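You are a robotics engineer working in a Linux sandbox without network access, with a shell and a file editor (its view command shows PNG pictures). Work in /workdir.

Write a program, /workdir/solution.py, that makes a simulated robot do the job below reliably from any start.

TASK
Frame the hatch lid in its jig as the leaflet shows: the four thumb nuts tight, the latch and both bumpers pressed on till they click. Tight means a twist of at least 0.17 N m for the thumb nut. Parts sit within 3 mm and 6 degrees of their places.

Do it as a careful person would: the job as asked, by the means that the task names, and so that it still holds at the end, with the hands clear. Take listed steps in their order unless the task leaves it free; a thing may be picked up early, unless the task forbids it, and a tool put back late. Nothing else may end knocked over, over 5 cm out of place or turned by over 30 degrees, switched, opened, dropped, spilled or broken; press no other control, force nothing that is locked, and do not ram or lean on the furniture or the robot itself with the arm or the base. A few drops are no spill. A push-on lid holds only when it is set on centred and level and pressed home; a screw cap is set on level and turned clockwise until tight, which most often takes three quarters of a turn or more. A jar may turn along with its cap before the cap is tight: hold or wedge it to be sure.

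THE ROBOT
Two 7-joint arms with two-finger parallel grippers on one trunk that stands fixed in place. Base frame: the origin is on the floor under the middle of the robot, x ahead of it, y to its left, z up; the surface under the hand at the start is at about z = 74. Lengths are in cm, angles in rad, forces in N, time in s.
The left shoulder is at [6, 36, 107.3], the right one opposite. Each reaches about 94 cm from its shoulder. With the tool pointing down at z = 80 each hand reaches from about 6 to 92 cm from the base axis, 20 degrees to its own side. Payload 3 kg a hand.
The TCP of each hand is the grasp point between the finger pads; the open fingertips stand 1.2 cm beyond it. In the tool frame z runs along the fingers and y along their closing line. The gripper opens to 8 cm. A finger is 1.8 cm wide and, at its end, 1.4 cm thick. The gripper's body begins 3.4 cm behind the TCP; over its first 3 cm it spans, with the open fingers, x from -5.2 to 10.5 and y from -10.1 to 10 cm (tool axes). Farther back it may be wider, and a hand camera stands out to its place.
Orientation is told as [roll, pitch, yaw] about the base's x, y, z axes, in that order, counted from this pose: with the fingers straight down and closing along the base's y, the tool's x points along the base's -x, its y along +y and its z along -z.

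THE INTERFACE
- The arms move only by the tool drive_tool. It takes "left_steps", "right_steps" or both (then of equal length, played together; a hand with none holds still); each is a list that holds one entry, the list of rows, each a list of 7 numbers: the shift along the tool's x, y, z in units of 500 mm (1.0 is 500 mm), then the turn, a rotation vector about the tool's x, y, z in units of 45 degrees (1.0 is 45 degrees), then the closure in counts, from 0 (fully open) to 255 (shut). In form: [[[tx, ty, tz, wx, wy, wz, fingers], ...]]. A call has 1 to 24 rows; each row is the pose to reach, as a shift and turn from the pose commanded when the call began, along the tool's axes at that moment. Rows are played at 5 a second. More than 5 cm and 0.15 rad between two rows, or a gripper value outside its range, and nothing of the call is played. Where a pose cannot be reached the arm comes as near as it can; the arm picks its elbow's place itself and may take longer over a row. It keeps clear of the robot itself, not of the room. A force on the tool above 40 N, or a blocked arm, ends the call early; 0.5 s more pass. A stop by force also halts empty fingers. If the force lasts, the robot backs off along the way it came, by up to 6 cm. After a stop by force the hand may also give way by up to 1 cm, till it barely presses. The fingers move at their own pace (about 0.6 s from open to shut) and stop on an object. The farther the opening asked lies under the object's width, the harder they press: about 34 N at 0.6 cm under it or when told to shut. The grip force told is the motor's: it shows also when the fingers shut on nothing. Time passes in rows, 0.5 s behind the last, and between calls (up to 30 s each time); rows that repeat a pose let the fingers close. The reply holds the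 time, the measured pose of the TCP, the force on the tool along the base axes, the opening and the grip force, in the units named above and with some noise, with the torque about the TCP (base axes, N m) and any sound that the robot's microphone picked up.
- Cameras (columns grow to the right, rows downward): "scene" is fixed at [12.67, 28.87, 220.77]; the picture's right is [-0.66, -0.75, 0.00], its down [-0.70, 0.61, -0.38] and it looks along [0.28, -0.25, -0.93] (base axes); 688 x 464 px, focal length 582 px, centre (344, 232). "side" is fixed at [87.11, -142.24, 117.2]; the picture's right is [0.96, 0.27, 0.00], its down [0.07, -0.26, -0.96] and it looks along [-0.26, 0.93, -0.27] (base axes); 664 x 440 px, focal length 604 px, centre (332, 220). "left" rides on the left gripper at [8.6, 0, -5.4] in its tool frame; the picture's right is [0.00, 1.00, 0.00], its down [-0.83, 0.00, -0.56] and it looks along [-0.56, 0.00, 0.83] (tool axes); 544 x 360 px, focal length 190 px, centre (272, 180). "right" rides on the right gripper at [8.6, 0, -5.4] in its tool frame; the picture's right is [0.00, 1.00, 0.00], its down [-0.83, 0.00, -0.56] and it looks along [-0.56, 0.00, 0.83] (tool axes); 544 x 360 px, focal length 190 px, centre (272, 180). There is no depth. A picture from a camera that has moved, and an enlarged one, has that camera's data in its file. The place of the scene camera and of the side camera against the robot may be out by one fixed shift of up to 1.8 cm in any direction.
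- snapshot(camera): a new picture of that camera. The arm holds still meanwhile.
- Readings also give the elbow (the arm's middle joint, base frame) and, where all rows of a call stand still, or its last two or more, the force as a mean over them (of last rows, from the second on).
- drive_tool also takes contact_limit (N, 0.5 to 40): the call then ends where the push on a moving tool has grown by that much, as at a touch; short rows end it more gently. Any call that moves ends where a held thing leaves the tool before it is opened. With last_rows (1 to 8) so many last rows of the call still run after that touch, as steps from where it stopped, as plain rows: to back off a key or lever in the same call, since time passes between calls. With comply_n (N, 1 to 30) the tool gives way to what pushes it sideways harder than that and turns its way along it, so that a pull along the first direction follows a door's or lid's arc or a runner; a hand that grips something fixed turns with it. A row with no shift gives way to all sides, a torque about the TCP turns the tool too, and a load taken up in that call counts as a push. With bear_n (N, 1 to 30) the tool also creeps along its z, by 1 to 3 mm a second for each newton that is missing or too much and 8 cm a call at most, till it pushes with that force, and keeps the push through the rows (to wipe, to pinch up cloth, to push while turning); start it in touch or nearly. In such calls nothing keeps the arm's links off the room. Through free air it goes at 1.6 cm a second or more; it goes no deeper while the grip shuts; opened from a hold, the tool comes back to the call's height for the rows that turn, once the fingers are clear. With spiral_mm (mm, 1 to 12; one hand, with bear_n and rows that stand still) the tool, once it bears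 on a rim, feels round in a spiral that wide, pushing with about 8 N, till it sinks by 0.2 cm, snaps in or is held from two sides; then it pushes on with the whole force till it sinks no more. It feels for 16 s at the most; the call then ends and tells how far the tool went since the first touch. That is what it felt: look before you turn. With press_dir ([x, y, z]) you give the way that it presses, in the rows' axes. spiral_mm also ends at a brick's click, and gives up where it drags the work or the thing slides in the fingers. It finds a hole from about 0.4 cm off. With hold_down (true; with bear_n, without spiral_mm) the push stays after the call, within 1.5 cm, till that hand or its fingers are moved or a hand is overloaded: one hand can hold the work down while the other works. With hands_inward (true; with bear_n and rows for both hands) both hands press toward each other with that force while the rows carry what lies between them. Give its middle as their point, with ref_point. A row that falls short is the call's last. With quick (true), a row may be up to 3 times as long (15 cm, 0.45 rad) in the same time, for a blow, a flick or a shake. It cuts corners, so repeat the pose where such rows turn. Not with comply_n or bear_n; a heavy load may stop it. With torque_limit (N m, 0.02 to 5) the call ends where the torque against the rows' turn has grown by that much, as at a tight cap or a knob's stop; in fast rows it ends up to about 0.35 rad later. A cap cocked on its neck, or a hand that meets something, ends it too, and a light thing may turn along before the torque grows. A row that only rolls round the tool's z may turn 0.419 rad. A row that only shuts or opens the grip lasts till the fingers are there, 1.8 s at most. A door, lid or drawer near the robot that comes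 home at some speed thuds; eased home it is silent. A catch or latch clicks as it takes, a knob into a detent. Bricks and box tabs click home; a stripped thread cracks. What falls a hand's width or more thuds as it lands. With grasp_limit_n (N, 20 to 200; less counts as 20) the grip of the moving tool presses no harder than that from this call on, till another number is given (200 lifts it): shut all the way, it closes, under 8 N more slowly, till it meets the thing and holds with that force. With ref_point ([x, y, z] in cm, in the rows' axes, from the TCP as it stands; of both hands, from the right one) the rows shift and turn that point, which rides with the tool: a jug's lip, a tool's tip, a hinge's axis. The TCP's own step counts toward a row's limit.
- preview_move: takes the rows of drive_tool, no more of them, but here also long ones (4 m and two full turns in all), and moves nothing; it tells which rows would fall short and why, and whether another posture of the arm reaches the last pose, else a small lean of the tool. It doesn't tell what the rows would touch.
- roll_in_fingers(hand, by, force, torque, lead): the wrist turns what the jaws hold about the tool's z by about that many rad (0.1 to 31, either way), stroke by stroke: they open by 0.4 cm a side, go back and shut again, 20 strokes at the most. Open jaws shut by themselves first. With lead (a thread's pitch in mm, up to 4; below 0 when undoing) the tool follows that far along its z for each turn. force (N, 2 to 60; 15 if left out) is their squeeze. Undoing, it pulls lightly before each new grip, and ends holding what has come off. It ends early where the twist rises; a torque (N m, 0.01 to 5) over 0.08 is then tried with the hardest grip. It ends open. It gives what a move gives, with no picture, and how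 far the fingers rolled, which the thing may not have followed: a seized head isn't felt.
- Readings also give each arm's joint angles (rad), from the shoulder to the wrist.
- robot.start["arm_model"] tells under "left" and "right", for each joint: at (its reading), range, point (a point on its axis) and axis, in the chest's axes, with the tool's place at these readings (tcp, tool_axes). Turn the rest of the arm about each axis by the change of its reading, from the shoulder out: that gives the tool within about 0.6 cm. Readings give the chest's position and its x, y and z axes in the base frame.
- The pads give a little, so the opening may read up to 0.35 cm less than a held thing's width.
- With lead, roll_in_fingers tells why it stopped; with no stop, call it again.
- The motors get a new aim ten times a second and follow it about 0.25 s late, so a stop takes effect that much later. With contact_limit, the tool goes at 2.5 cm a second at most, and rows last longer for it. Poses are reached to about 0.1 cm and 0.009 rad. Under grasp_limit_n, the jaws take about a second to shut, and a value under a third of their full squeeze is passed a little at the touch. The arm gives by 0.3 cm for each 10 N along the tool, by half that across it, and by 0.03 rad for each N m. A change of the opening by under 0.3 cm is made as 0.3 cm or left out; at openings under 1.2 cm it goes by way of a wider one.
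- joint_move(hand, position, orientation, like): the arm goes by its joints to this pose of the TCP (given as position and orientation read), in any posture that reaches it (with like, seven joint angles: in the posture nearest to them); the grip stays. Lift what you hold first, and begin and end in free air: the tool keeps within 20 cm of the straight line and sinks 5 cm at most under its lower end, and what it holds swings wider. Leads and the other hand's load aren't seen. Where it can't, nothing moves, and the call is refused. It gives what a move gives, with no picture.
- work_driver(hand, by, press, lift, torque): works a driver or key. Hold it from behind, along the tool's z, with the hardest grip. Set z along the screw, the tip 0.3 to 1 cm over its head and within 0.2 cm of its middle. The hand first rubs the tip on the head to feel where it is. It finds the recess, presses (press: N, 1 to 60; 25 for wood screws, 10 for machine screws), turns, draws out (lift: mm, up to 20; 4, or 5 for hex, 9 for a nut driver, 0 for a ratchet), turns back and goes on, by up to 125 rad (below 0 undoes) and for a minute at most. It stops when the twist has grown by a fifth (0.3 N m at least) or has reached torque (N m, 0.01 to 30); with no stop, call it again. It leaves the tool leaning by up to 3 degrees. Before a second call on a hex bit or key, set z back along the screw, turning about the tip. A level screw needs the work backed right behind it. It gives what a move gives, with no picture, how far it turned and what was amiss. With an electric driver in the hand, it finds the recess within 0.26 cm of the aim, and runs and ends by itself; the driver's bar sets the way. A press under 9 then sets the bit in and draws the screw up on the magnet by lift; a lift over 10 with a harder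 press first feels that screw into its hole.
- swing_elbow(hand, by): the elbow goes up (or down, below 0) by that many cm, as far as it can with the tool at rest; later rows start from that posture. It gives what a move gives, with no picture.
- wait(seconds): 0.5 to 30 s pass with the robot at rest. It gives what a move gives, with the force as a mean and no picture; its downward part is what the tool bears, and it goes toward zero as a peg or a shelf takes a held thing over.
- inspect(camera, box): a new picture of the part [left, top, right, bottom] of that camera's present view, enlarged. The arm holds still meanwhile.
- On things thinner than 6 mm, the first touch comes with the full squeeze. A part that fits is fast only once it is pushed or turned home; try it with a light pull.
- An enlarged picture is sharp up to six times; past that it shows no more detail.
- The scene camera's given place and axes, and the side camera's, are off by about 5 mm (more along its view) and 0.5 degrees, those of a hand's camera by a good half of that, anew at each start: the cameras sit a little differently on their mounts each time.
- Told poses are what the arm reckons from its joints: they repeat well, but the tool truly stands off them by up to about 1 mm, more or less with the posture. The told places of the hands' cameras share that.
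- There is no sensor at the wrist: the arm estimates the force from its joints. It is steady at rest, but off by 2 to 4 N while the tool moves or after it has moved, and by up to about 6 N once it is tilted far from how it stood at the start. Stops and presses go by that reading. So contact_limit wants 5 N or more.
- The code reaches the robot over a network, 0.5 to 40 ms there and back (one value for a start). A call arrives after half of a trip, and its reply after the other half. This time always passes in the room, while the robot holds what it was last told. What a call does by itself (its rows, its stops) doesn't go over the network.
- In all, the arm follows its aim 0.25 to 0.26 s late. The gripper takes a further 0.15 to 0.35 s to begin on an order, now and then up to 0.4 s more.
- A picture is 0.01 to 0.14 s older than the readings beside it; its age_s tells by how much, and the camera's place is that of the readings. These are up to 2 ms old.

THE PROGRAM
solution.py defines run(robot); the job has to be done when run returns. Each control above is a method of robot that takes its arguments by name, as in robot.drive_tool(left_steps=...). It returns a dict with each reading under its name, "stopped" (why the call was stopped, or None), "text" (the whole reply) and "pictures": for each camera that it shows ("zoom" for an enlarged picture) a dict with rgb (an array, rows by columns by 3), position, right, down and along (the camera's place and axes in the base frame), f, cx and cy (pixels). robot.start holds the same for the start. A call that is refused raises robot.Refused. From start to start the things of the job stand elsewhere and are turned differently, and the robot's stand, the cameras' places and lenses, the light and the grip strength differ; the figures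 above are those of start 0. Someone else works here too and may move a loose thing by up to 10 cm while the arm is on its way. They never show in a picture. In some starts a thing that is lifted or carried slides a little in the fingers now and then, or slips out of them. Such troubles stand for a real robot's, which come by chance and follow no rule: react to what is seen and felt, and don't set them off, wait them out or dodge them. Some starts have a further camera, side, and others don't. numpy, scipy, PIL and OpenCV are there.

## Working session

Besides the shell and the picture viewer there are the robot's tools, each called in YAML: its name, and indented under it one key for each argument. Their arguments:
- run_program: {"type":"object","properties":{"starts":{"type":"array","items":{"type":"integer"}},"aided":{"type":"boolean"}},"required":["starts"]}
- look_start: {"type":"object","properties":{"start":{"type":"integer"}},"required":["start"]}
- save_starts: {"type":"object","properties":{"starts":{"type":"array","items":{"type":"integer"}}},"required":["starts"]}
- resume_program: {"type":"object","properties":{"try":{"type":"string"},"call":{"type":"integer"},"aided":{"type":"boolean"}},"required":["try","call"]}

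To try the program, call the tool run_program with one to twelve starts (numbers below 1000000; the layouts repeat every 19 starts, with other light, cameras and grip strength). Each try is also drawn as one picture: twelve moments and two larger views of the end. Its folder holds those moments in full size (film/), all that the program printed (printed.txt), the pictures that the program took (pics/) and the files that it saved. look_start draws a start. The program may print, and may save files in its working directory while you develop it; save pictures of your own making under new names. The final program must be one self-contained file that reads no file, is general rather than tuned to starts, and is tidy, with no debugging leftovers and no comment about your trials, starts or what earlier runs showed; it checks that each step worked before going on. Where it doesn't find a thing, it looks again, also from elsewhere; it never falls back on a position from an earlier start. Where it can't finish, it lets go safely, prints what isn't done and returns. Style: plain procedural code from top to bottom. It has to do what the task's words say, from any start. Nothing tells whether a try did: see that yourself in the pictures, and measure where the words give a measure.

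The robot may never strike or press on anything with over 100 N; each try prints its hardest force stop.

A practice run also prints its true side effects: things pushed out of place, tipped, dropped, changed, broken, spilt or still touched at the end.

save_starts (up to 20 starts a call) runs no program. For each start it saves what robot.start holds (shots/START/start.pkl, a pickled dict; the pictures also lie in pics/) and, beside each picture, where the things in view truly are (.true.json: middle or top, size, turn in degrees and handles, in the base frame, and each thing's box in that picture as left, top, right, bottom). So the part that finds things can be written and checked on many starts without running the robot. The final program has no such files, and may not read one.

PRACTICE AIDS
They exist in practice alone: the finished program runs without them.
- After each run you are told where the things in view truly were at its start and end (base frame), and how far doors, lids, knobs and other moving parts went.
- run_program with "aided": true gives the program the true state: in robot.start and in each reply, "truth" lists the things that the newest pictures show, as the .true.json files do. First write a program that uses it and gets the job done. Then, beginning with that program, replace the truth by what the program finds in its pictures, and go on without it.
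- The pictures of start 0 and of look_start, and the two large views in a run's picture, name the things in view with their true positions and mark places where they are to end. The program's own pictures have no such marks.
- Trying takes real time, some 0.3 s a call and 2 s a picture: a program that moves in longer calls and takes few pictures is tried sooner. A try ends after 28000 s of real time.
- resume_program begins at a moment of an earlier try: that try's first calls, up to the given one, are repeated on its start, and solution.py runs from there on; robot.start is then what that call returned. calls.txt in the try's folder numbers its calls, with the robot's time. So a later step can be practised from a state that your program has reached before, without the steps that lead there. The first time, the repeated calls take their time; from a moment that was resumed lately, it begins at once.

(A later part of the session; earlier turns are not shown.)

```bash
cd /workdir && cat src/80_handle.py src/90_job.py
```

```text
# ------------------------------------------------------------------ close looks

def box_round(shape, pose, margin):
    """Points all over the top and the bottom of a box round the shape."""
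    corners = np.concatenate(shape["corners"])
    (x0, y0, z0), (x1, y1, z1) = corners.min(0) - margin, corners.max(0) + margin
    return apply(pose, np.r_[grid(x0, x1, y0, y1, z0, 1), grid(x0, x1, y0, y1, z1, 1)])


def see_loose(hand, part):
    """Takes a close look at a part that lies free; gives how far it is from where it was thought to be."""
    kind = part["kind"]
    views = views_of(hand, box_round(SHAPES[kind], part["pose"], 1.0), 2.0)
    pose, share, count = fit_flat(kind, part["pose"], views, ROUGH if part.get("aside") else SHAPES)
    moved = length(between(part["pose"], pose) * (1, 1, 0, 0, 0, 5))
    if share < (0.4 if moved < 0.35 else 0.55) or count < 30:
        raise Trouble(f"the {kind} is not where it was")
    part.update(pose=pose, share=share)
    return moved


def see_held(hand):
    """Finds how the part sits in the fingers; tells whether it was made out."""
    part = state["held"][hand]
    kind, pivot = part["kind"], level(part["grip"] @ DOWN)
    shape = add_shape(new_shape(), (ROUGH if part.get("aside") else SHAPES)[kind], inverse(pivot))
    pose = tool(hand) @ part["in_hand"] @ pivot
    views = views_of(hand, box_round(shape, pose, 0.6), 2.5)
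    if kind in ROUND:
        best = fit(shape, pose, views, (0.25, 0, 0, 0, 0, 0), (0.3, 0.05, 0.02, 0.005, 0.005, 0))
    else:
        best = fit(shape, pose, views, (0.25, 0, 0.25, 0, 0.05, 0), (0.3, 0.05, 0.1, 0.01, 0.03, 0.01))
    for search in ((1.0, 0, 1.0, 0, 0.2, 0), (0.3, 0, 0.3, 0.25, 0.06, 0), (0.25, 0.15, 0.25, 0, 0.05, 0.02)):
        if best[1] < 0.78:
            slid = fit(shape, pose, views, search, (0.3, 0.05, 0.2, 0.01 + search[3] / 4, 0.05, 0.01))
            slid = fit(shape, slid[0], views, (0.25, 0, 0.25, 0, 0.05, 0), (0.3, 0.05, 0.1, 0.01 + search[3] / 8, 0.03, 0.01))
            best = slid if slid[1] > best[1] + 0.08 else best
    if best[1] > 0.5:
        part["in_hand"] = inverse(tool(hand)) @ best[0] @ inverse(pivot)
    return best[1] > 0.5


def see_lid(hand):
    """Finds the lid anew from where the hand is, with the parts that are on it; gives its pose and the views."""
    lid, shape = state["lid"], add_shape(new_shape(), LID, np.eye(4))
    for part in state["parts"]:
        if "slot" in part:
            add_shape(shape, SHAPES[part["kind"]], part["slot"])
    held = [(SHAPES[part["kind"]], tool(hand) @ part["in_hand"]) for part in state["held"].values()]
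    views = views_of(hand, apply(lid, LID["points"]), 2.0)
    seen, share, count = fit(shape, lid, views, (0.3, 0.3, 0.2, 0, 0, 0), (0.2, 0.2, 0.1, 0.004, 0.004, 0.01), held)
    if share < 0.35:
        raise Trouble("the lid was not made out")
    return seen, views


def lies_at(kind, pose, seat, high=0.3):
    """Whether the part's holes are round the pins of the seat, at most so high over it."""
    off = apply(inverse(seat) @ pose, holes_of(kind)) - holes_of(kind)
    return (np.abs(off) < (0.35, 0.35, high)).all() and tilt(pose) < 0.1 + 0.1 * (kind in ROUND)


def see_seated(hand, part, seat):
    """Tells whether the part lies in its seat, a pose in the lid's frame."""
    kind = part["kind"]
    lid, views = see_lid(hand)
    views += views_of(hand, box_round(SHAPES[kind], lid @ seat, 0.5), 1.0)
    slack = 0 if kind in ROUND else 0.15
    part["pose"], share, _ = fit(SHAPES[kind], lid @ seat, views, (slack, slack, 0.3, 0, 0, 0),
                                 (0.06, 0.06, 0.3, 0.03, 0.03, 0.01), standing(part))
    return share > 0.5 and lies_at(kind, part["pose"], lid @ seat, 0.35 if kind == "latch" else 0.25)


# ------------------------------------------------------------------ taking and laying down

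def pick_up(hand, part, grip, held_grip, upright=True):
    """Takes the part, unless a close look at an upright one calls for a new plan; tells whether it did."""
    kind = part["kind"]
    choose_opening(hand, opening_for(kind, PICK_ROOM))
    travel(hand, raised(part["pose"] @ grip, 4.5))
    if upright and see_loose(hand, part) > 0.7:
        return False
    goal = part["pose"] @ grip
    move(hand, raised(goal, 2.6), pace=2.0)
    settle(hand, raised(goal, 2.6), np.zeros((1, 3)), 0.1)
    if move(hand, goal, pace=0.4, contact_limit=8)["stopped"] and tool(hand)[2, 3] > goal[2, 3] + 0.3:
        raise Trouble(f"the fingers met something at the {kind}")
    set_fingers(hand, 0)
    if not holds(hand, kind) or upright and width(hand) > PINCHES[kind][0] + 0.35:
        raise Trouble(f"the fingers did not close on the {kind}")
    part.update(grip=held_grip, in_hand=nudge(between(tool(hand), goal) * (1, 0, 1, 0, 1, 0)) @ inverse(held_grip))
    part.pop("merit", None)
    state["held"][hand] = part
    move(hand, raised(goal, 0.8), pace=0.5)
    if upright and not see_held(hand):
        raise Trouble(f"the {kind} was not made out in the fingers")
    return True


def let_go(hand, room):
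    """Opens the fingers a little, and draws them up."""
    part = state["held"].pop(hand)
    part["pose"] = tool(hand) @ part["in_hand"]
    set_fingers(hand, opening_for(part["kind"], room))
    move(hand, raised(state["aim"][hand], 4.5), pace=1.5)


def set_down(hand, goal):
    part = state["held"][hand]
    travel(hand, raised(goal @ inverse(part["in_hand"]), 3.2))
    move(hand, raised(goal @ inverse(part["in_hand"]), 0.03), pace=0.35, contact_limit=7)
    let_go(hand, PICK_ROOM)
    if not is_tipped(part):
        part["pose"] = frame(*part["pose"][:2, 3], goal[2, 3], heading(part["pose"]))


def put_aside(hand):
    """Lays the held part on a free place, or else straight down."""
    now = tool(hand)
    move(hand, raised(now, 1.5), pace=1.0)
    if plan := plan_rest(hand, state["held"][hand]):
        set_down(hand, *plan)
    else:
        move(hand, raised(now, state["table"] + TIP - now[2, 3]), pace=0.4, contact_limit=7)
        let_go(hand, PICK_ROOM)


def push(hand, part, stroke):
    """Moves a part with the closed fingertips, which go through the poses of the stroke."""
    stroke = inverse(part["pose"]) @ stroke
    choose_opening(hand, 0)
    travel(hand, raised(part["pose"] @ stroke[0], 4))
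    if not is_tipped(part) and see_loose(hand, part) > 0.7:
        return
    first, *rest = part["pose"] @ stroke
    move(hand, raised(first, 2), pace=1.0)
    settle(hand, raised(first, 2), np.zeros((1, 3)), 0.07)
    if move(hand, first, pace=0.3, contact_limit=9)["stopped"] and tool(hand)[2, 3] > first[2, 3] + 0.35:
        raise Trouble(f"the fingers met something at the {part['kind']}")
    move(hand, *rest, pace=0.3, contact_limit=12)
    part["pose"] = frame(*(tool(hand) - first)[:2, 3]) @ part["pose"]
    move(hand, state["aim"][hand] @ frame(z=-4.5), pace=1.5)


# ------------------------------------------------------------------ fitting and fastening

# How far over its seat a part comes to rest on its pins before it is screwed or pressed home.
FIRST_REST = {"nut": 0.57, "latch": 0.25, "bumper": 0.2}
PITCH = 0.1     # of the studs' thread
TWIST = 0.25    # N m to which a nut is drawn up


def thread_on(hand, seat):
    """Lines the held part up over its pins and lowers it on to them; gives the tool's pose with the part home."""
    part = state["held"][hand]
    kind, holes, rest = part["kind"], holes_of(part["kind"]), FIRST_REST.get(part["kind"], 0)
    tips = [LID["pins"][np.linalg.norm(LID["pins"][:, :2] - at[:2], axis=1).argmin(), 2] for at in apply(seat, holes)]
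    over = max(*tips, TUBE) - seat[2, 3]
    for attempt in range(3):
        hover = raised(state["lid"] @ seat @ inverse(part["in_hand"]), over + 0.7)
        if attempt:
            move(hand, raised(tool(hand), hover[2, 3] - tool(hand)[2, 3]), hover, pace=1.0)
        else:
            travel(hand, hover)
        if not see_held(hand):
            raise Trouble(f"the {kind} was not made out in the fingers")
        goal = level(see_lid(hand)[0] @ seat)
        home = goal @ inverse(part["in_hand"])
        if length(between(hover, home)[3:]) > 0.05:
            move(hand, raised(home, over + 0.7), pace=1.0, contact_limit=10)
        settle(hand, raised(home, over + 0.22), apply(part["in_hand"], holes), 0.04)
        move(hand, raised(home, max(rest - 0.15, 0)), pace=0.2, contact_limit=9)
        if tool(hand)[2, 3] > home[2, 3] + rest + 0.25:
            play(hand, [state["aim"][hand]] * 3, bear_n=10, spiral_mm=2)
        if tool(hand)[2, 3] < home[2, 3] + rest + 0.25:
            if kind in ROUND or see_held(hand) and lies_at(kind, tool(hand) @ part["in_hand"], goal, rest + 0.35):
                return home
    raise Trouble(f"the {kind} did not go on its pins")


def spin(hand, angle, **options):
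    """Turns the tool about its own axis, clockwise from above."""
    turns = np.linspace(0, angle / 2, int(abs(angle) / 0.8) + 2)[1:]
    for _ in range(2):
        if play(hand, [state["aim"][hand] @ frame(yaw=turn) for turn in turns], **options)["stopped"]:
            return


def wind(hand, home, height):
    """Turns the wrist back with open fingers, and then turns the nut by a long stroke; gives its angle."""
    radius, azimuth = to_polar(hand, home)[:2]
    if hand in state["held"]:
        part = state["held"].pop(hand)
        part["pose"] = tool(hand) @ part["in_hand"]
    else:
        set_fingers(hand, opening_for("nut", PICK_ROOM))
        spin(hand, to_polar(hand, tool(hand))[3] - 2.4)
    turn = to_polar(hand, tool(hand))[3]
    move(hand, from_polar(hand, (radius, azimuth, home[2, 3] + height - 0.12, turn, 0, 0)), pace=1.0)
    set_fingers(hand, 0)
    if not holds(hand, "nut"):
        raise Trouble("the nut has come off its stud")
    spin(hand, turn + 2.4, torque_limit=0.6)
    return turn - to_polar(hand, tool(hand))[3]


def tighten(hand, home):
    """Runs the nut down its stud and draws it up; tells whether the twist was felt."""
    run, tight = 0.0, False
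    for _ in range(14):
        run += wind(hand, home, max(FIRST_REST["nut"] - PITCH * run / (2 * PI), 0))
        if run > 38:
            reply = call("roll_in_fingers", hand=hand, by=3.0, lead=10 * PITCH, force=30, torque=TWIST)
            state["aim"][hand], tight = tool(hand), "twist" in str(reply["stopped"])
            if tight:
                break
    set_fingers(hand, opening_for("nut", PICK_ROOM))
    move(hand, raised(state["aim"][hand], 4.5), pace=1.5)
    return tight


def press(hand):
    """Presses straight down, and eases off again; tells whether the part has clicked."""
    down = [float(share) for share in -tool(hand)[2, :3]]
    for force in (14, 27, 30):
        play(hand, [state["aim"][hand]] * 5, bear_n=force, press_dir=down)
        if force > 20 and "snap" in state["heard"]:
            break
    else:
        move(hand, raised(tool(hand), -0.15), pace=0.1)
    play(hand, [state["aim"][hand]] * 5, bear_n=3, press_dir=down)
    return "snap" in state["heard"]


def set_in(hand, seat):
    """Fits the held part into its seat, makes it fast, and lets go."""
    part = state["held"][hand]
    kind, part["fast"], state["heard"] = part["kind"], False, ""
    home = thread_on(hand, seat)
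    if kind == "nut":
        part["fast"] = tighten(hand, home)
        return
    if kind in FIRST_REST and not press(hand):
        raise Trouble(f"the {kind} did not click")
    part["fast"] = True
    let_go(hand, DROP_ROOM)


def retighten(part, seat):
    """Draws up a nut that was left on its stud; gives the hand that did it."""
    held, maps = grips_of("nut")[1], height_maps(part)
    costs = np.array([fitting_effort(hand, "nut", state["lid"] @ seat @ held, maps) for hand in HANDS])
    hand, grip = np.unravel_index(costs.argmin(), costs.shape)
    hand = state["working"] = HANDS[hand]
    choose_opening(hand, opening_for("nut", PICK_ROOM))
    travel(hand, raised(state["lid"] @ seat @ held[grip], 3))
    part["fast"] = tighten(hand, level(see_lid(hand)[0] @ seat) @ held[grip])
    return hand


# ------------------------------------------------------------------ the job

# The leaflet's steps: a kind and its slots, as poses in the lid's frame.
CORNERS = [(-8.9, -12.9, 0), (8.9, -12.9, PI / 2), (8.9, 12.9, PI), (-8.9, 12.9, -PI / 2)]
STEPS = [("bracket", [frame(x, y, 0, yaw) for x, y, yaw in CORNERS]),
         ("short tube", [frame(0, y) for y in (-12.9, 12.9)]),
         ("long tube", [frame(x, 0, 0, PI / 2) for x in (-8.9, 8.9)]),
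         ("rib", [frame(0, y) for y in (-4.5, 4.5)]),
         ("hinge", [frame(8.9, 0, TUBE)]),
         ("gusset", [frame(x, y, TUBE, yaw) for x, y, yaw in CORNERS if x < 0]),
         ("nut", [frame(x, y, TUBE + PLATE) for x, y, _ in CORNERS]),
         ("latch", [frame(-5.8, 0)]),
         ("bumper", [frame(-8.9, y, TUBE) for y in (-5, 5)])]


def open_slots(slots):
    return [slot for slot in slots if not any(part.get("slot") is slot for part in state["parts"])]


def slot_under(part, slots, high):
    """The slot on whose pins the part sits, at most so high over its seat; None if there is none."""
    for slot in slots:
        if any(lies_at(part["kind"], part["pose"], state["lid"] @ seat, high) for seat in alike(part["kind"], slot)):
            return slot
    return None


def tick_off(part, slot):
    part.update(pose=state["lid"] @ slot, slot=slot)
    state["setbacks"] = 0
    print(f"fitted: {part['kind']}")


def check_fitted(hand, part, seat, slot):
    if not see_seated(hand, part, seat):
        raise Trouble(f"the {part['kind']} was not seen in its seat")
    if not part["fast"]:
        raise Trouble(f"the {part['kind']} is not tight")
    tick_off(part, slot)


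def find_again(part, slots):
    """Looks for a part whose place is in doubt; it may turn out to be fitted."""
    if hunt(part):
        part["astray"], slot = False, slot_under(part, slots, 0.3)
        if slot is not None and part.get("fast", False) | (part["kind"] not in FIRST_REST):
            tick_off(part, slot)
    elif len(loose(part["kind"])) < len(slots):
        state["lost_at"] = part["pose"][:3, 3]


def begin_on(hand, part):
    """From here on the part's place is in doubt, until the work on it has gone well."""
    state["working"], part["astray"] = hand, True
    state["setbacks"] += 0.3


def advance(kind, slots):
    """Does the next thing that brings a part of the kind toward one of the slots."""
    if not loose(kind) or state["lost_at"] is not None:
        state["setbacks"] += 2
        return search(kind)
    unsettled = [part for part in loose(kind) if part.get("astray") or part.get("aside")
                 or tilt(part["pose"]) > 0.05 or part["pose"][2, 3] > state["table"] + 0.3]
    parts = unsettled[:1] or loose(kind)
    part = max(parts, key=lambda part: part["share"])
    if part.get("astray"):
        return find_again(part, slots)
    if kind == "nut" and (slot := slot_under(part, slots, 0.9)) is not None:
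        begin_on(None, part)
        return check_fitted(retighten(part, slot), part, slot, slot)
    if plan := plan_roll(part):
        begin_on(plan[0], part)
        return push(plan[0], part, plan[1])
    if is_tipped(part):
        if plan := plan_righting(part):
            hand, part["pose"], grip = plan
            begin_on(hand, part)
            pick_up(hand, part, grip, grip, upright=False)
            return put_aside(hand)
    elif plan := plan_carry(parts, slots):
        part, hand, grip, held_grip, goal, slot = plan
        begin_on(hand, part)
        if not pick_up(hand, part, grip, held_grip):
            part["astray"] = False
        elif part.get("aside"):
            put_aside(hand)
        elif slot is None:
            set_down(hand, goal)
            part["astray"] = False
        else:
            set_in(hand, inverse(state["lid"]) @ goal)
            check_fitted(hand, part, inverse(state["lid"]) @ goal, slot)
        return
    plan = plan_rake(part)
    begin_on(plan and plan[0], part)
    if not plan:
        raise Trouble(f"no way was found to get at the {kind}")
    push(plan[0], part, plan[1])


def free_hand():
    """After trouble: the working hand lays down what it holds, opens a little and rises."""
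    hand = state["working"]
    if hand in state["held"]:
        put_aside(hand)
    elif hand:
        set_fingers(hand, width(hand) + 0.8)
        move(hand, raised(state["aim"][hand], 4), pace=1.5)
    state["working"] = None


def do_step(kind, slots):
    """Fills the slots with parts of the kind, and tries again after trouble."""
    while open_slots(slots):
        if state["setbacks"] > 12:
            raise Trouble(f"the {kind} took too many tries")
        try:
            free_hand()
            advance(kind, open_slots(slots))
            state["working"] = None
        except (Trouble, state["robot"].Refused) as trouble:
            print(trouble)
            state["setbacks"] += 0.2 if isinstance(trouble, Slip) else 1


def finish():
    """Lets go, takes the hands clear, and tells what isn't done."""
    for _ in range(3):
        try:
            free_hand()
            for hand in HANDS:
                park(hand)
            break
        except (Trouble, state["robot"].Refused) as trouble:
            print(trouble)
    left = [f"{len(open_slots(slots))} x {kind}" for kind, slots in STEPS if open_slots(slots)]
    print("not fitted: " + ", ".join(left) if left else "the lid is framed")


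def insist(action, *arguments):
    """Does something, and does it again if it runs into trouble."""
    for _ in range(2):
        try:
            return action(*arguments)
        except (Trouble, state["robot"].Refused) as trouble:
            print(trouble)
    return action(*arguments)


def run(robot):
    begin(robot)
    try:
        insist(locate_lid)
        for hand in HANDS:
            insist(calibrate, hand)
            insist(survey, hand)
        for kind, slots in STEPS:
            do_step(kind, slots)
    except (Trouble, robot.Refused) as trouble:
        print(f"stopped: {trouble}")
    finish()
```

```bash
cd /workdir && cat src/10_head.py src/20_build.py src/25_shapes.py; cat t_x.py exp/tumble.py
```

```text
"""Frames the hatch lid in its jig, in the order of the leaflet.

The hand cameras do all the seeing: edge models of the parts and of the lid are
fitted to their pictures, on the table, in the fingers and in place.
Lengths are in cm, angles in rad, forces in N. A pose is a 4 x 4 matrix.
"""
import itertools

import cv2
import numpy as np
from scipy import ndimage
from scipy.optimize import least_squares
from scipy.spatial import ConvexHull
from scipy.spatial.transform import Rotation

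PI = np.pi


# ------------------------------------------------------------------ poses

def frame(x=0.0, y=0.0, z=0.0, yaw=0.0):
    c, s = np.cos(yaw), np.sin(yaw)
    return np.array([[c, -s, 0, x], [s, c, 0, y], [0, 0, 1, z], [0, 0, 0, 1.0]])


def nudge(step):
    """The pose that shifts by step[:3] and turns by the rotation vector step[3:]."""
    pose = np.eye(4)
    pose[:3, :3] = Rotation.from_rotvec(np.array(step[3:6], float)).as_matrix()
    pose[:3, 3] = step[:3]
    return pose


def inverse(pose):
    out = np.eye(4)
    out[:3, :3] = pose[:3, :3].T
    out[:3, 3] = -pose[:3, :3].T @ pose[:3, 3]
    return out


def between(a, b):
    """The shift and the turn that lead from pose a to pose b, in a's axes."""
    step = inverse(a) @ b
    return np.r_[step[:3, 3], Rotation.from_matrix(step[:3, :3]).as_rotvec()]


def apply(pose, points):
    return np.asarray(points, float) @ pose[:3, :3].T + pose[:3, 3]


def heading(pose):
    return np.arctan2(pose[1, 0], pose[0, 0])


def level(pose):
    return frame(*pose[:3, 3], heading(pose))


def tilt(pose):
    return float(np.arccos(np.clip(pose[2, 2], -1, 1)))


def wrap(angle):
    return (angle + PI) % (2 * PI) - PI


def length(vector):
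    return float(np.linalg.norm(vector))


# ------------------------------------------------------------------ edge models

def new_shape():
    """Edge points with their directions, round posts, and the convex solids that hide them."""
    return dict(points=np.zeros((0, 3)), along=np.zeros((0, 3)), posts=[], solids=[], corners=[])


def add_line(shape, a, b, step=0.25):
    a, b = np.array(a, float), np.array(b, float)
    count = max(2, int(length(b - a) / step))
    share = (np.arange(count) + 1.0)[:, None] / (count + 1)
    shape["points"] = np.r_[shape["points"], a + share * (b - a)]
    shape["along"] = np.r_[shape["along"], np.tile((b - a) / length(b - a), (count, 1))]


def add_outline(shape, outline, z, step=0.25):
    for a, b in zip(outline, outline[1:] + outline[:1]):
        add_line(shape, (*a, z), (*b, z), step)


def add_ring(shape, x, y, z, radius, count=20):
    turn = (np.arange(count) + 0.5) * 2 * PI / count
    c, s, zero = np.cos(turn), np.sin(turn), np.zeros(count)
    shape["points"] = np.r_[shape["points"], np.c_[x + radius * c, y + radius * s, zero + z]]
    shape["along"] = np.r_[shape["along"], np.c_[-s, c, zero]]


def add_solid(shape, corners):
    corners = np.array(corners, float)
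    planes = ConvexHull(corners).equations
    shape["solids"].append(planes[np.unique(planes.round(4) + 0.0, axis=0, return_index=True)[1]])
    shape["corners"].append(corners)


def add_prism(shape, outline, z0, z1):
    add_solid(shape, [(x, y, z) for x, y in outline for z in (z0, z1)])


def add_post(shape, x, y, z0, z1, r0, r1):
    turn = np.arange(12) * PI / 6
    add_solid(shape, [(x + r * np.cos(t), y + r * np.sin(t), z) for t in turn for z, r in ((z0, r0), (z1, r1))])
    shape["posts"].append((x, y, z0, z1, r0, r1))


def add_shape(shape, other, pose):
    """Adds another shape that stands upright at pose."""
    shape["points"] = np.r_[shape["points"], apply(pose, other["points"])]
    shape["along"] = np.r_[shape["along"], other["along"] @ pose[:3, :3].T]
    shape["solids"] += [planes @ inverse(pose) for planes in other["solids"]]
    shape["corners"] += [apply(pose, corners) for corners in other["corners"]]
    for x, y, z0, z1, r0, r1 in other["posts"]:
        x, y, z = apply(pose, (x, y, 0))
        shape["posts"].append((x, y, z + z0, z + z1, r0, r1))
    return shape


def rectangle(x0, x1, y0, y1):
    return [(x0, y0), (x1, y0), (x1, y1), (x0, y1)]


# ------------------------------------------------------------------ the parts and the lid
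# A part's frame has its origin on its underside, at its middle or its corner hole.
# Some parts also have a "rough" model, which fits them however they have fallen.

TUBE = 1.27      # side of the square tube
PLATE = 0.25     # thickness of the hinge strip and the gussets
HOLE = 0.31      # radius of the drilled holes
LID_TOP = 0.9    # height of the lid's sheet over the table
CORNER_HOLES = [(0, 0), (3.6, 0), (0, 3.6)]


def tube_shape(size, hole_at):
    shape, outline = new_shape(), rectangle(-size / 2, size / 2, -TUBE / 2, TUBE / 2)
    add_prism(shape, outline, 0, TUBE)
    add_outline(shape, outline, TUBE)
    add_outline(shape, outline, 0, 0.5)
    for x, y in outline:
        add_line(shape, (x, y, 0), (x, y, TUBE))
    rough = dict(shape)
    for x in (-hole_at, hole_at):
        add_ring(shape, x, 0, TUBE, HOLE)
    return dict(shape, face=outline, face_z=TUBE, holes=[(-hole_at, 0), (hole_at, 0)], rough=rough)


def bracket_shape():
    shape, k, end = new_shape(), TUBE / 2, 6.0 - TUBE / 2
    outline = [(-k, -k), (end, -k), (end, k), (k, k), (k, end), (-k, end)]
    add_prism(shape, rectangle(-k, end, -k, k), 0, TUBE)
    add_prism(shape, rectangle(-k, k, -k, end), 0, TUBE)
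    add_outline(shape, outline, TUBE)
    add_outline(shape, outline, 0, 0.5)
    for x, y in CORNER_HOLES:
        add_ring(shape, x, y, TUBE, HOLE)
    for x, y in outline:
        add_line(shape, (x, y, 0), (x, y, TUBE))
    return dict(shape, face=outline, face_z=TUBE, holes=CORNER_HOLES)


def plate_shape(outline, holes, tab, tab_foot, tab_top):
    """A drilled plate with an upright tab: a gusset or the hinge."""
    shape = new_shape()
    add_prism(shape, outline, 0, PLATE)
    add_outline(shape, outline, PLATE, 0.3)
    for x, y in holes:
        add_ring(shape, x, y, PLATE, HOLE)
    add_prism(shape, tab, 0, tab_top)
    add_outline(shape, tab, tab_top, 0.4)
    for x, y in tab:
        add_line(shape, (x, y, tab_foot), (x, y, tab_top))
    return dict(shape, face=outline, face_z=PLATE, holes=holes)


def gusset_shape():
    tab = [((out - along) / 2 ** 0.5, (out + along) / 2 ** 0.5) for out, along in rectangle(4.05, 4.25, -2.5, 2.5)]
    outline = [(-0.8, -0.8), (5.8, -0.8), (5.8, 0.2), (0.2, 5.8), (-0.8, 5.8)]
    return plate_shape(outline, CORNER_HOLES, tab, PLATE, 1.3)


def hinge_shape():
    holes = [(0, y) for y in (-12.9, -9.3, 9.3, 12.9)]
    shape = plate_shape(rectangle(-0.9, 0.9, -13.8, 13.8), holes, rectangle(0.95, 1.15, -8, 8), 0.6, 2.6)
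    add_prism(shape, rectangle(0.8, 1.3, -8, 8), 0, 0.55)
    rough = dict(shape)
    add_outline(rough, shape["face"], 0, 0.3)
    return dict(shape, rough=rough)


def circle(radius):
    return [(radius * np.cos(t), radius * np.sin(t)) for t in np.arange(16) * PI / 8]


def nut_shape():
    shape = new_shape()
    add_post(shape, 0, 0, 0, 1.0, 0.6, 0.6)
    add_post(shape, 0, 0, 1.0, 1.66, 1.24, 1.24)
    for z, radius, count in ((0, HOLE, 20), (0, 0.6, 20), (1.0, 1.24, 24), (1.77, 1.11, 40), (1.77, HOLE, 24)):
        add_ring(shape, 0, 0, z, radius, count)
    return dict(shape, face=circle(1.2), face_z=1.77, holes=[(0, 0)])


def bumper_shape():
    shape = new_shape()
    for z0, z1, r0, r1 in ((0, 0.73, 0.845, 0.845), (0.73, 1.23, 0.845, 0.8), (1.23, 1.44, 0.8, 0.61)):
        add_post(shape, 0, 0, z0, z1, r0, r1)
    for z, radius, count in ((0, 0.845, 40), (0.73, 0.845, 20), (1.44, 0.61, 24)):
        add_ring(shape, 0, 0, z, radius, count)
    return dict(shape, face=circle(0.88), face_z=0.7, holes=[(0, 0)])


def latch_shape():
    shape, base, cover = new_shape(), rectangle(-1.7, 1.7, -2, 2), rectangle(-1.63, 1.63, -1.93, 1.93)
    plate, tongue = rectangle(-0.6, 1.0, -1.1, 1.1), rectangle(-3.57, -1.75, -0.67, 0.67)
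    for outline, z0, z1 in ((base, 0, 0.75), (cover, 0.75, 2.68), (plate, 2.68, 2.8), (tongue, 1.5, 2.24)):
        add_prism(shape, outline, z0, z1)
    for outline, z, step in ((base, 0, 0.2), (cover, 2.69, 0.4), (plate, 2.8, 0.12), (tongue, 2.24, 0.3)):
        add_outline(shape, outline, z, step)
    for x, y in base:
        add_line(shape, (x, y, 0), (x, y, 0.75), 0.2)
    rough = dict(shape)
    add_outline(rough, base, 0.75)
    add_outline(rough, tongue, 1.5)
    for x, y in cover:
        add_line(rough, (x, y, 0.9), (x, y, 2.5), 0.3)
    face = [(1.7, -2), (1.7, 2), (-1.7, 2), (-1.7, 0.7), (-3.6, 0.7), (-3.6, -0.7), (-1.7, -0.7), (-1.7, -2)]
    return dict(shape, face=face, face_z=2.0, holes=[(0, -1.1), (0, 1.1)], rough=rough)


def lid_shape():
    """The sheet with its pins; x points to the hinge side, and z counts from the sheet's top."""
    shape, outline = new_shape(), rectangle(-9.89, 9.89, -13.89, 13.89)
    add_prism(shape, outline, -LID_TOP, 0)
    add_outline(shape, outline, 0, 0.3)
    pins = [(-5.8, y, 0.8) for y in (-1.1, 1.1)]
    for a, b in itertools.product((-1, 1), repeat=2):
        pins += [(8.9 * a, 12.9 * b, 2.58), (8.9 * a, 9.3 * b, 1.8), (5.3 * a, 12.9 * b, 1.8),
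                 (8.9 * a, 5.0 * b, 2.0 if a < 0 else 1.15), (2.0 * a, 12.9 * b, 1.15), (6.0 * a, 4.5 * b, 1.15)]
    for x, y, top in pins:
        radius, tip = (0.295, 0.2) if top > 2.5 else (0.255, 0.122)
        add_post(shape, x, y, 0, top - 0.19, radius, radius)
        add_post(shape, x, y, top - 0.19, top, radius, tip)
        add_ring(shape, x, y, top, tip, 8)
        add_ring(shape, x, y, 0, radius, 10)
    return dict(shape, face=outline, face_z=0.0, pins=np.array(pins))


def jig_shape():
    """The wooden blocks round the lid's corners, in the lid's frame."""
    shape = new_shape()
    for a, b in itertools.product((-1, 1), repeat=2):
        add_prism(shape, rectangle(9.9 * a, 11.5 * a, 9.0 * b, 15.5 * b), -LID_TOP, 0.1)
        add_prism(shape, rectangle(5.0 * a, 11.5 * a, 13.9 * b, 15.5 * b), -LID_TOP, 0.1)
    return shape


def leaflet_shape():
    """The leaflet on its easel; the origin is the middle of its foot, and it leans back along x."""
    shape, back, half, top = new_shape(), 15.5, 21.4, 27.3
    add_line(shape, (0, -half, 0.2), (0, half, 0.2), 0.5)
    for y in (-half, half):
        add_line(shape, (0, y, 0.2), (back, y, top), 0.3)
    for x in np.arange(0, back, 0.5):
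        shape["corners"].append(np.array([(*at, (x + 0.5) * top / back) for at in rectangle(x, back + 3, -half, half)]))
    return shape


def hand_shape(opening):
    """The fingers and the front of the gripper's body, in the tool's frame."""
    shape = new_shape()
    for side in (-1, 1):
        tip = ((-0.02, 1.25), (1.45, 1.25), (-0.02, -1.0), (2.0, -1.0))
        shank = ((0.2, -0.8), (2.3, -0.2), (0.6, -3.6), (4.0, -3.6))
        for half, section in ((1.0, tip), (1.25, shank)):
            add_solid(shape, [(x, side * (opening / 2 + y), z) for x in (-half, half) for y, z in section])
    add_prism(shape, rectangle(-3, 3, -10, 10), -6, -3.3)
    return shape


LID, JIG, LEAFLET = lid_shape(), jig_shape(), leaflet_shape()
SHAPES = {"bracket": bracket_shape(), "short tube": tube_shape(6.9, 2.0), "long tube": tube_shape(14.9, 5.0),
          "rib": tube_shape(16.2, 6.0), "hinge": hinge_shape(), "gusset": gusset_shape(), "nut": nut_shape(),
          "latch": latch_shape(), "bumper": bumper_shape()}
ROUGH = {kind: shape.get("rough", shape) for kind, shape in SHAPES.items()}
TUBES, ROUND = ("short tube", "long tube", "rib"), ("nut", "bumper")


def corners_of(kind):
    return np.concatenate(SHAPES[kind]["corners"])


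def holes_of(kind):
    return np.array([(x, y, 0) for x, y in SHAPES[kind]["holes"]])


def on_ground(kind, turn):
    """The pose at which a part that is turned so just touches the plane z = 0."""
    return frame(z=-apply(turn, corners_of(kind))[:, 2].min()) @ turn
from t_h2 import *
for run,n,P in (('75',698,[52.97,-3.48,76.58,-0.15,1.22,0.03]),('74',1901,[62.92,7.66,76.83,-1.54,-0.01,0.05]),('80',1491,[60.28,-3.41,76.91,-1.58,0.01,0.21]),('75',1824,[42.5,-14.75,75.77,-3.12,0.01,-3.14]),('84',1072,[49.4,-16.57,74.49,0.32,0.9,1.0]),('85',1503,[60.74,7.02,75.48,0.18,0.81,0.11]),('73',1150,[84.6,-16.1,75.11,-0.11,1.54,-0.46])):
    part,s=case('023_start'+run,n); part['pose']=mk(P); state['parts'].append(part); state['setbacks']=0; t=time.time()
    out=plan_righting(part); k=part['kind']
    if not out: print(run,k,None,time.time()-t); r=plan_rake(part); print('  rake',r and (p6(r[1][0]),p6(r[1][-1]))); continue
    hand,pose,grip=out; T=pose@grip; part['pose']=pose; part['in_hand']=inverse(grip); state['held']={hand:part}; state['readings'][hand+'_position']=T[:3,3]
    g=plan_rest(hand,part); print(run,k,hand,'tool',p6(T@DOWN),'rest',g and (p6(g[0])[:3],round(tilt(g[0]),2),p6(g[0]@grip@DOWN)),round(time.time()-t,1))


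# ================= test: tip parts over on the table and right them again
class Done(Exception): pass
_pc = plan_carry; _WATCH = [None]
def plan_carry(parts, slots):
    p = _WATCH[0]
    if p is not None and not any(q.get('aside') or q.get('astray') or tilt(q['pose']) > 0.05 for q in loose(p)) and len(loose(p)) >= _WATCH[1]: raise Done
    return _pc(parts, slots)
def tip(kind, turn, R):
    part = max(loose(kind), key=lambda p: -length(p['pose'][:2, 3] - state['lid'][:2, 3])); maps = height_maps(part)
    taken, held, costs = grips_of(kind)
    c = np.array([effort(h, part['pose'] @ taken, opening_for(kind, PICK_ROOM), maps) + costs for h in HANDS]); h, g = np.unravel_index(c.argmin(), c.shape)
    if not np.isfinite(c.min()): raise Trouble('no grip')
    hand = HANDS[h]; begin_on(hand, part)
    if not pick_up(hand, part, taken[g], held[g]): raise Trouble('moved')
    move(hand, raised(tool(hand), 1.5), pace=1.0); maps = height_maps()
    rests = [r for r in itertools.islice(resting_places(kind, maps, apply(state['lid'], (-6, 24 * SIDE[hand], 0))[:2]), 200) if r[2, 3] < state['table'] + .1]
    rests = np.array([p for r in rests[:60] for p in alike(kind, r)])
    for up in np.arange(0.2, 9, 0.4):
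        tools = raised(rests @ on_ground(kind, nudge((0, 0, 0, *turn, 0))), up) @ inverse(part['in_hand'])
        c = effort(hand, tools, opening_for(kind, 1), maps) + R.random(len(tools))
        if np.isfinite(c.min()): break
    else: raise Trouble('no drop pose')
    travel(hand, raised(tools[c.argmin()], 2)); move(hand, tools[c.argmin()], pace=0.5, contact_limit=7); let_go(hand, 2.0)
    note('PRINT TIPPED', kind, turn, 'from', up); state['working'] = None
def run(robot):
    begin(robot); locate_lid()
    for hand in HANDS: calibrate(hand); survey(hand)
    R = np.random.default_rng(int(state['lens']['left']['f'] * 1000 + state['lens']['right']['f'] * 77777)); good = bad = 0
    for kind, turn in TRIALS:
        state['setbacks'] = 0; _WATCH[:] = [None, len(loose(kind))]
        try:
            free_hand(); tip(kind, turn, R)
        except Trouble as t: note('PRINT GAVE UP tipping', kind, t); continue
        _WATCH[0] = kind
        try: do_step(kind, dict(STEPS)[kind])
        except Done: note('PRINT fitted: UPRIGHT', kind, round(state['setbacks'], 1)); good += 1
        except Trouble as t: note('PRINT GAVE UP', t); bad += 1
    builtins.print(good, bad)
TRIALS = [('hinge', (0, 1.05)), ('latch', (1.05, 0)), ('nut', (0, 1.5)), ('bumper', (0, 1.3)), ('short tube', (1.0, 0)), ('latch', (0, 1.2)), ('nut', (0, 1.9)), ('latch', (0, -1.2)), ('bumper', (0, 1.9)), ('latch', (-1.05, 0)), ('hinge', (0, 1.05))]
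```

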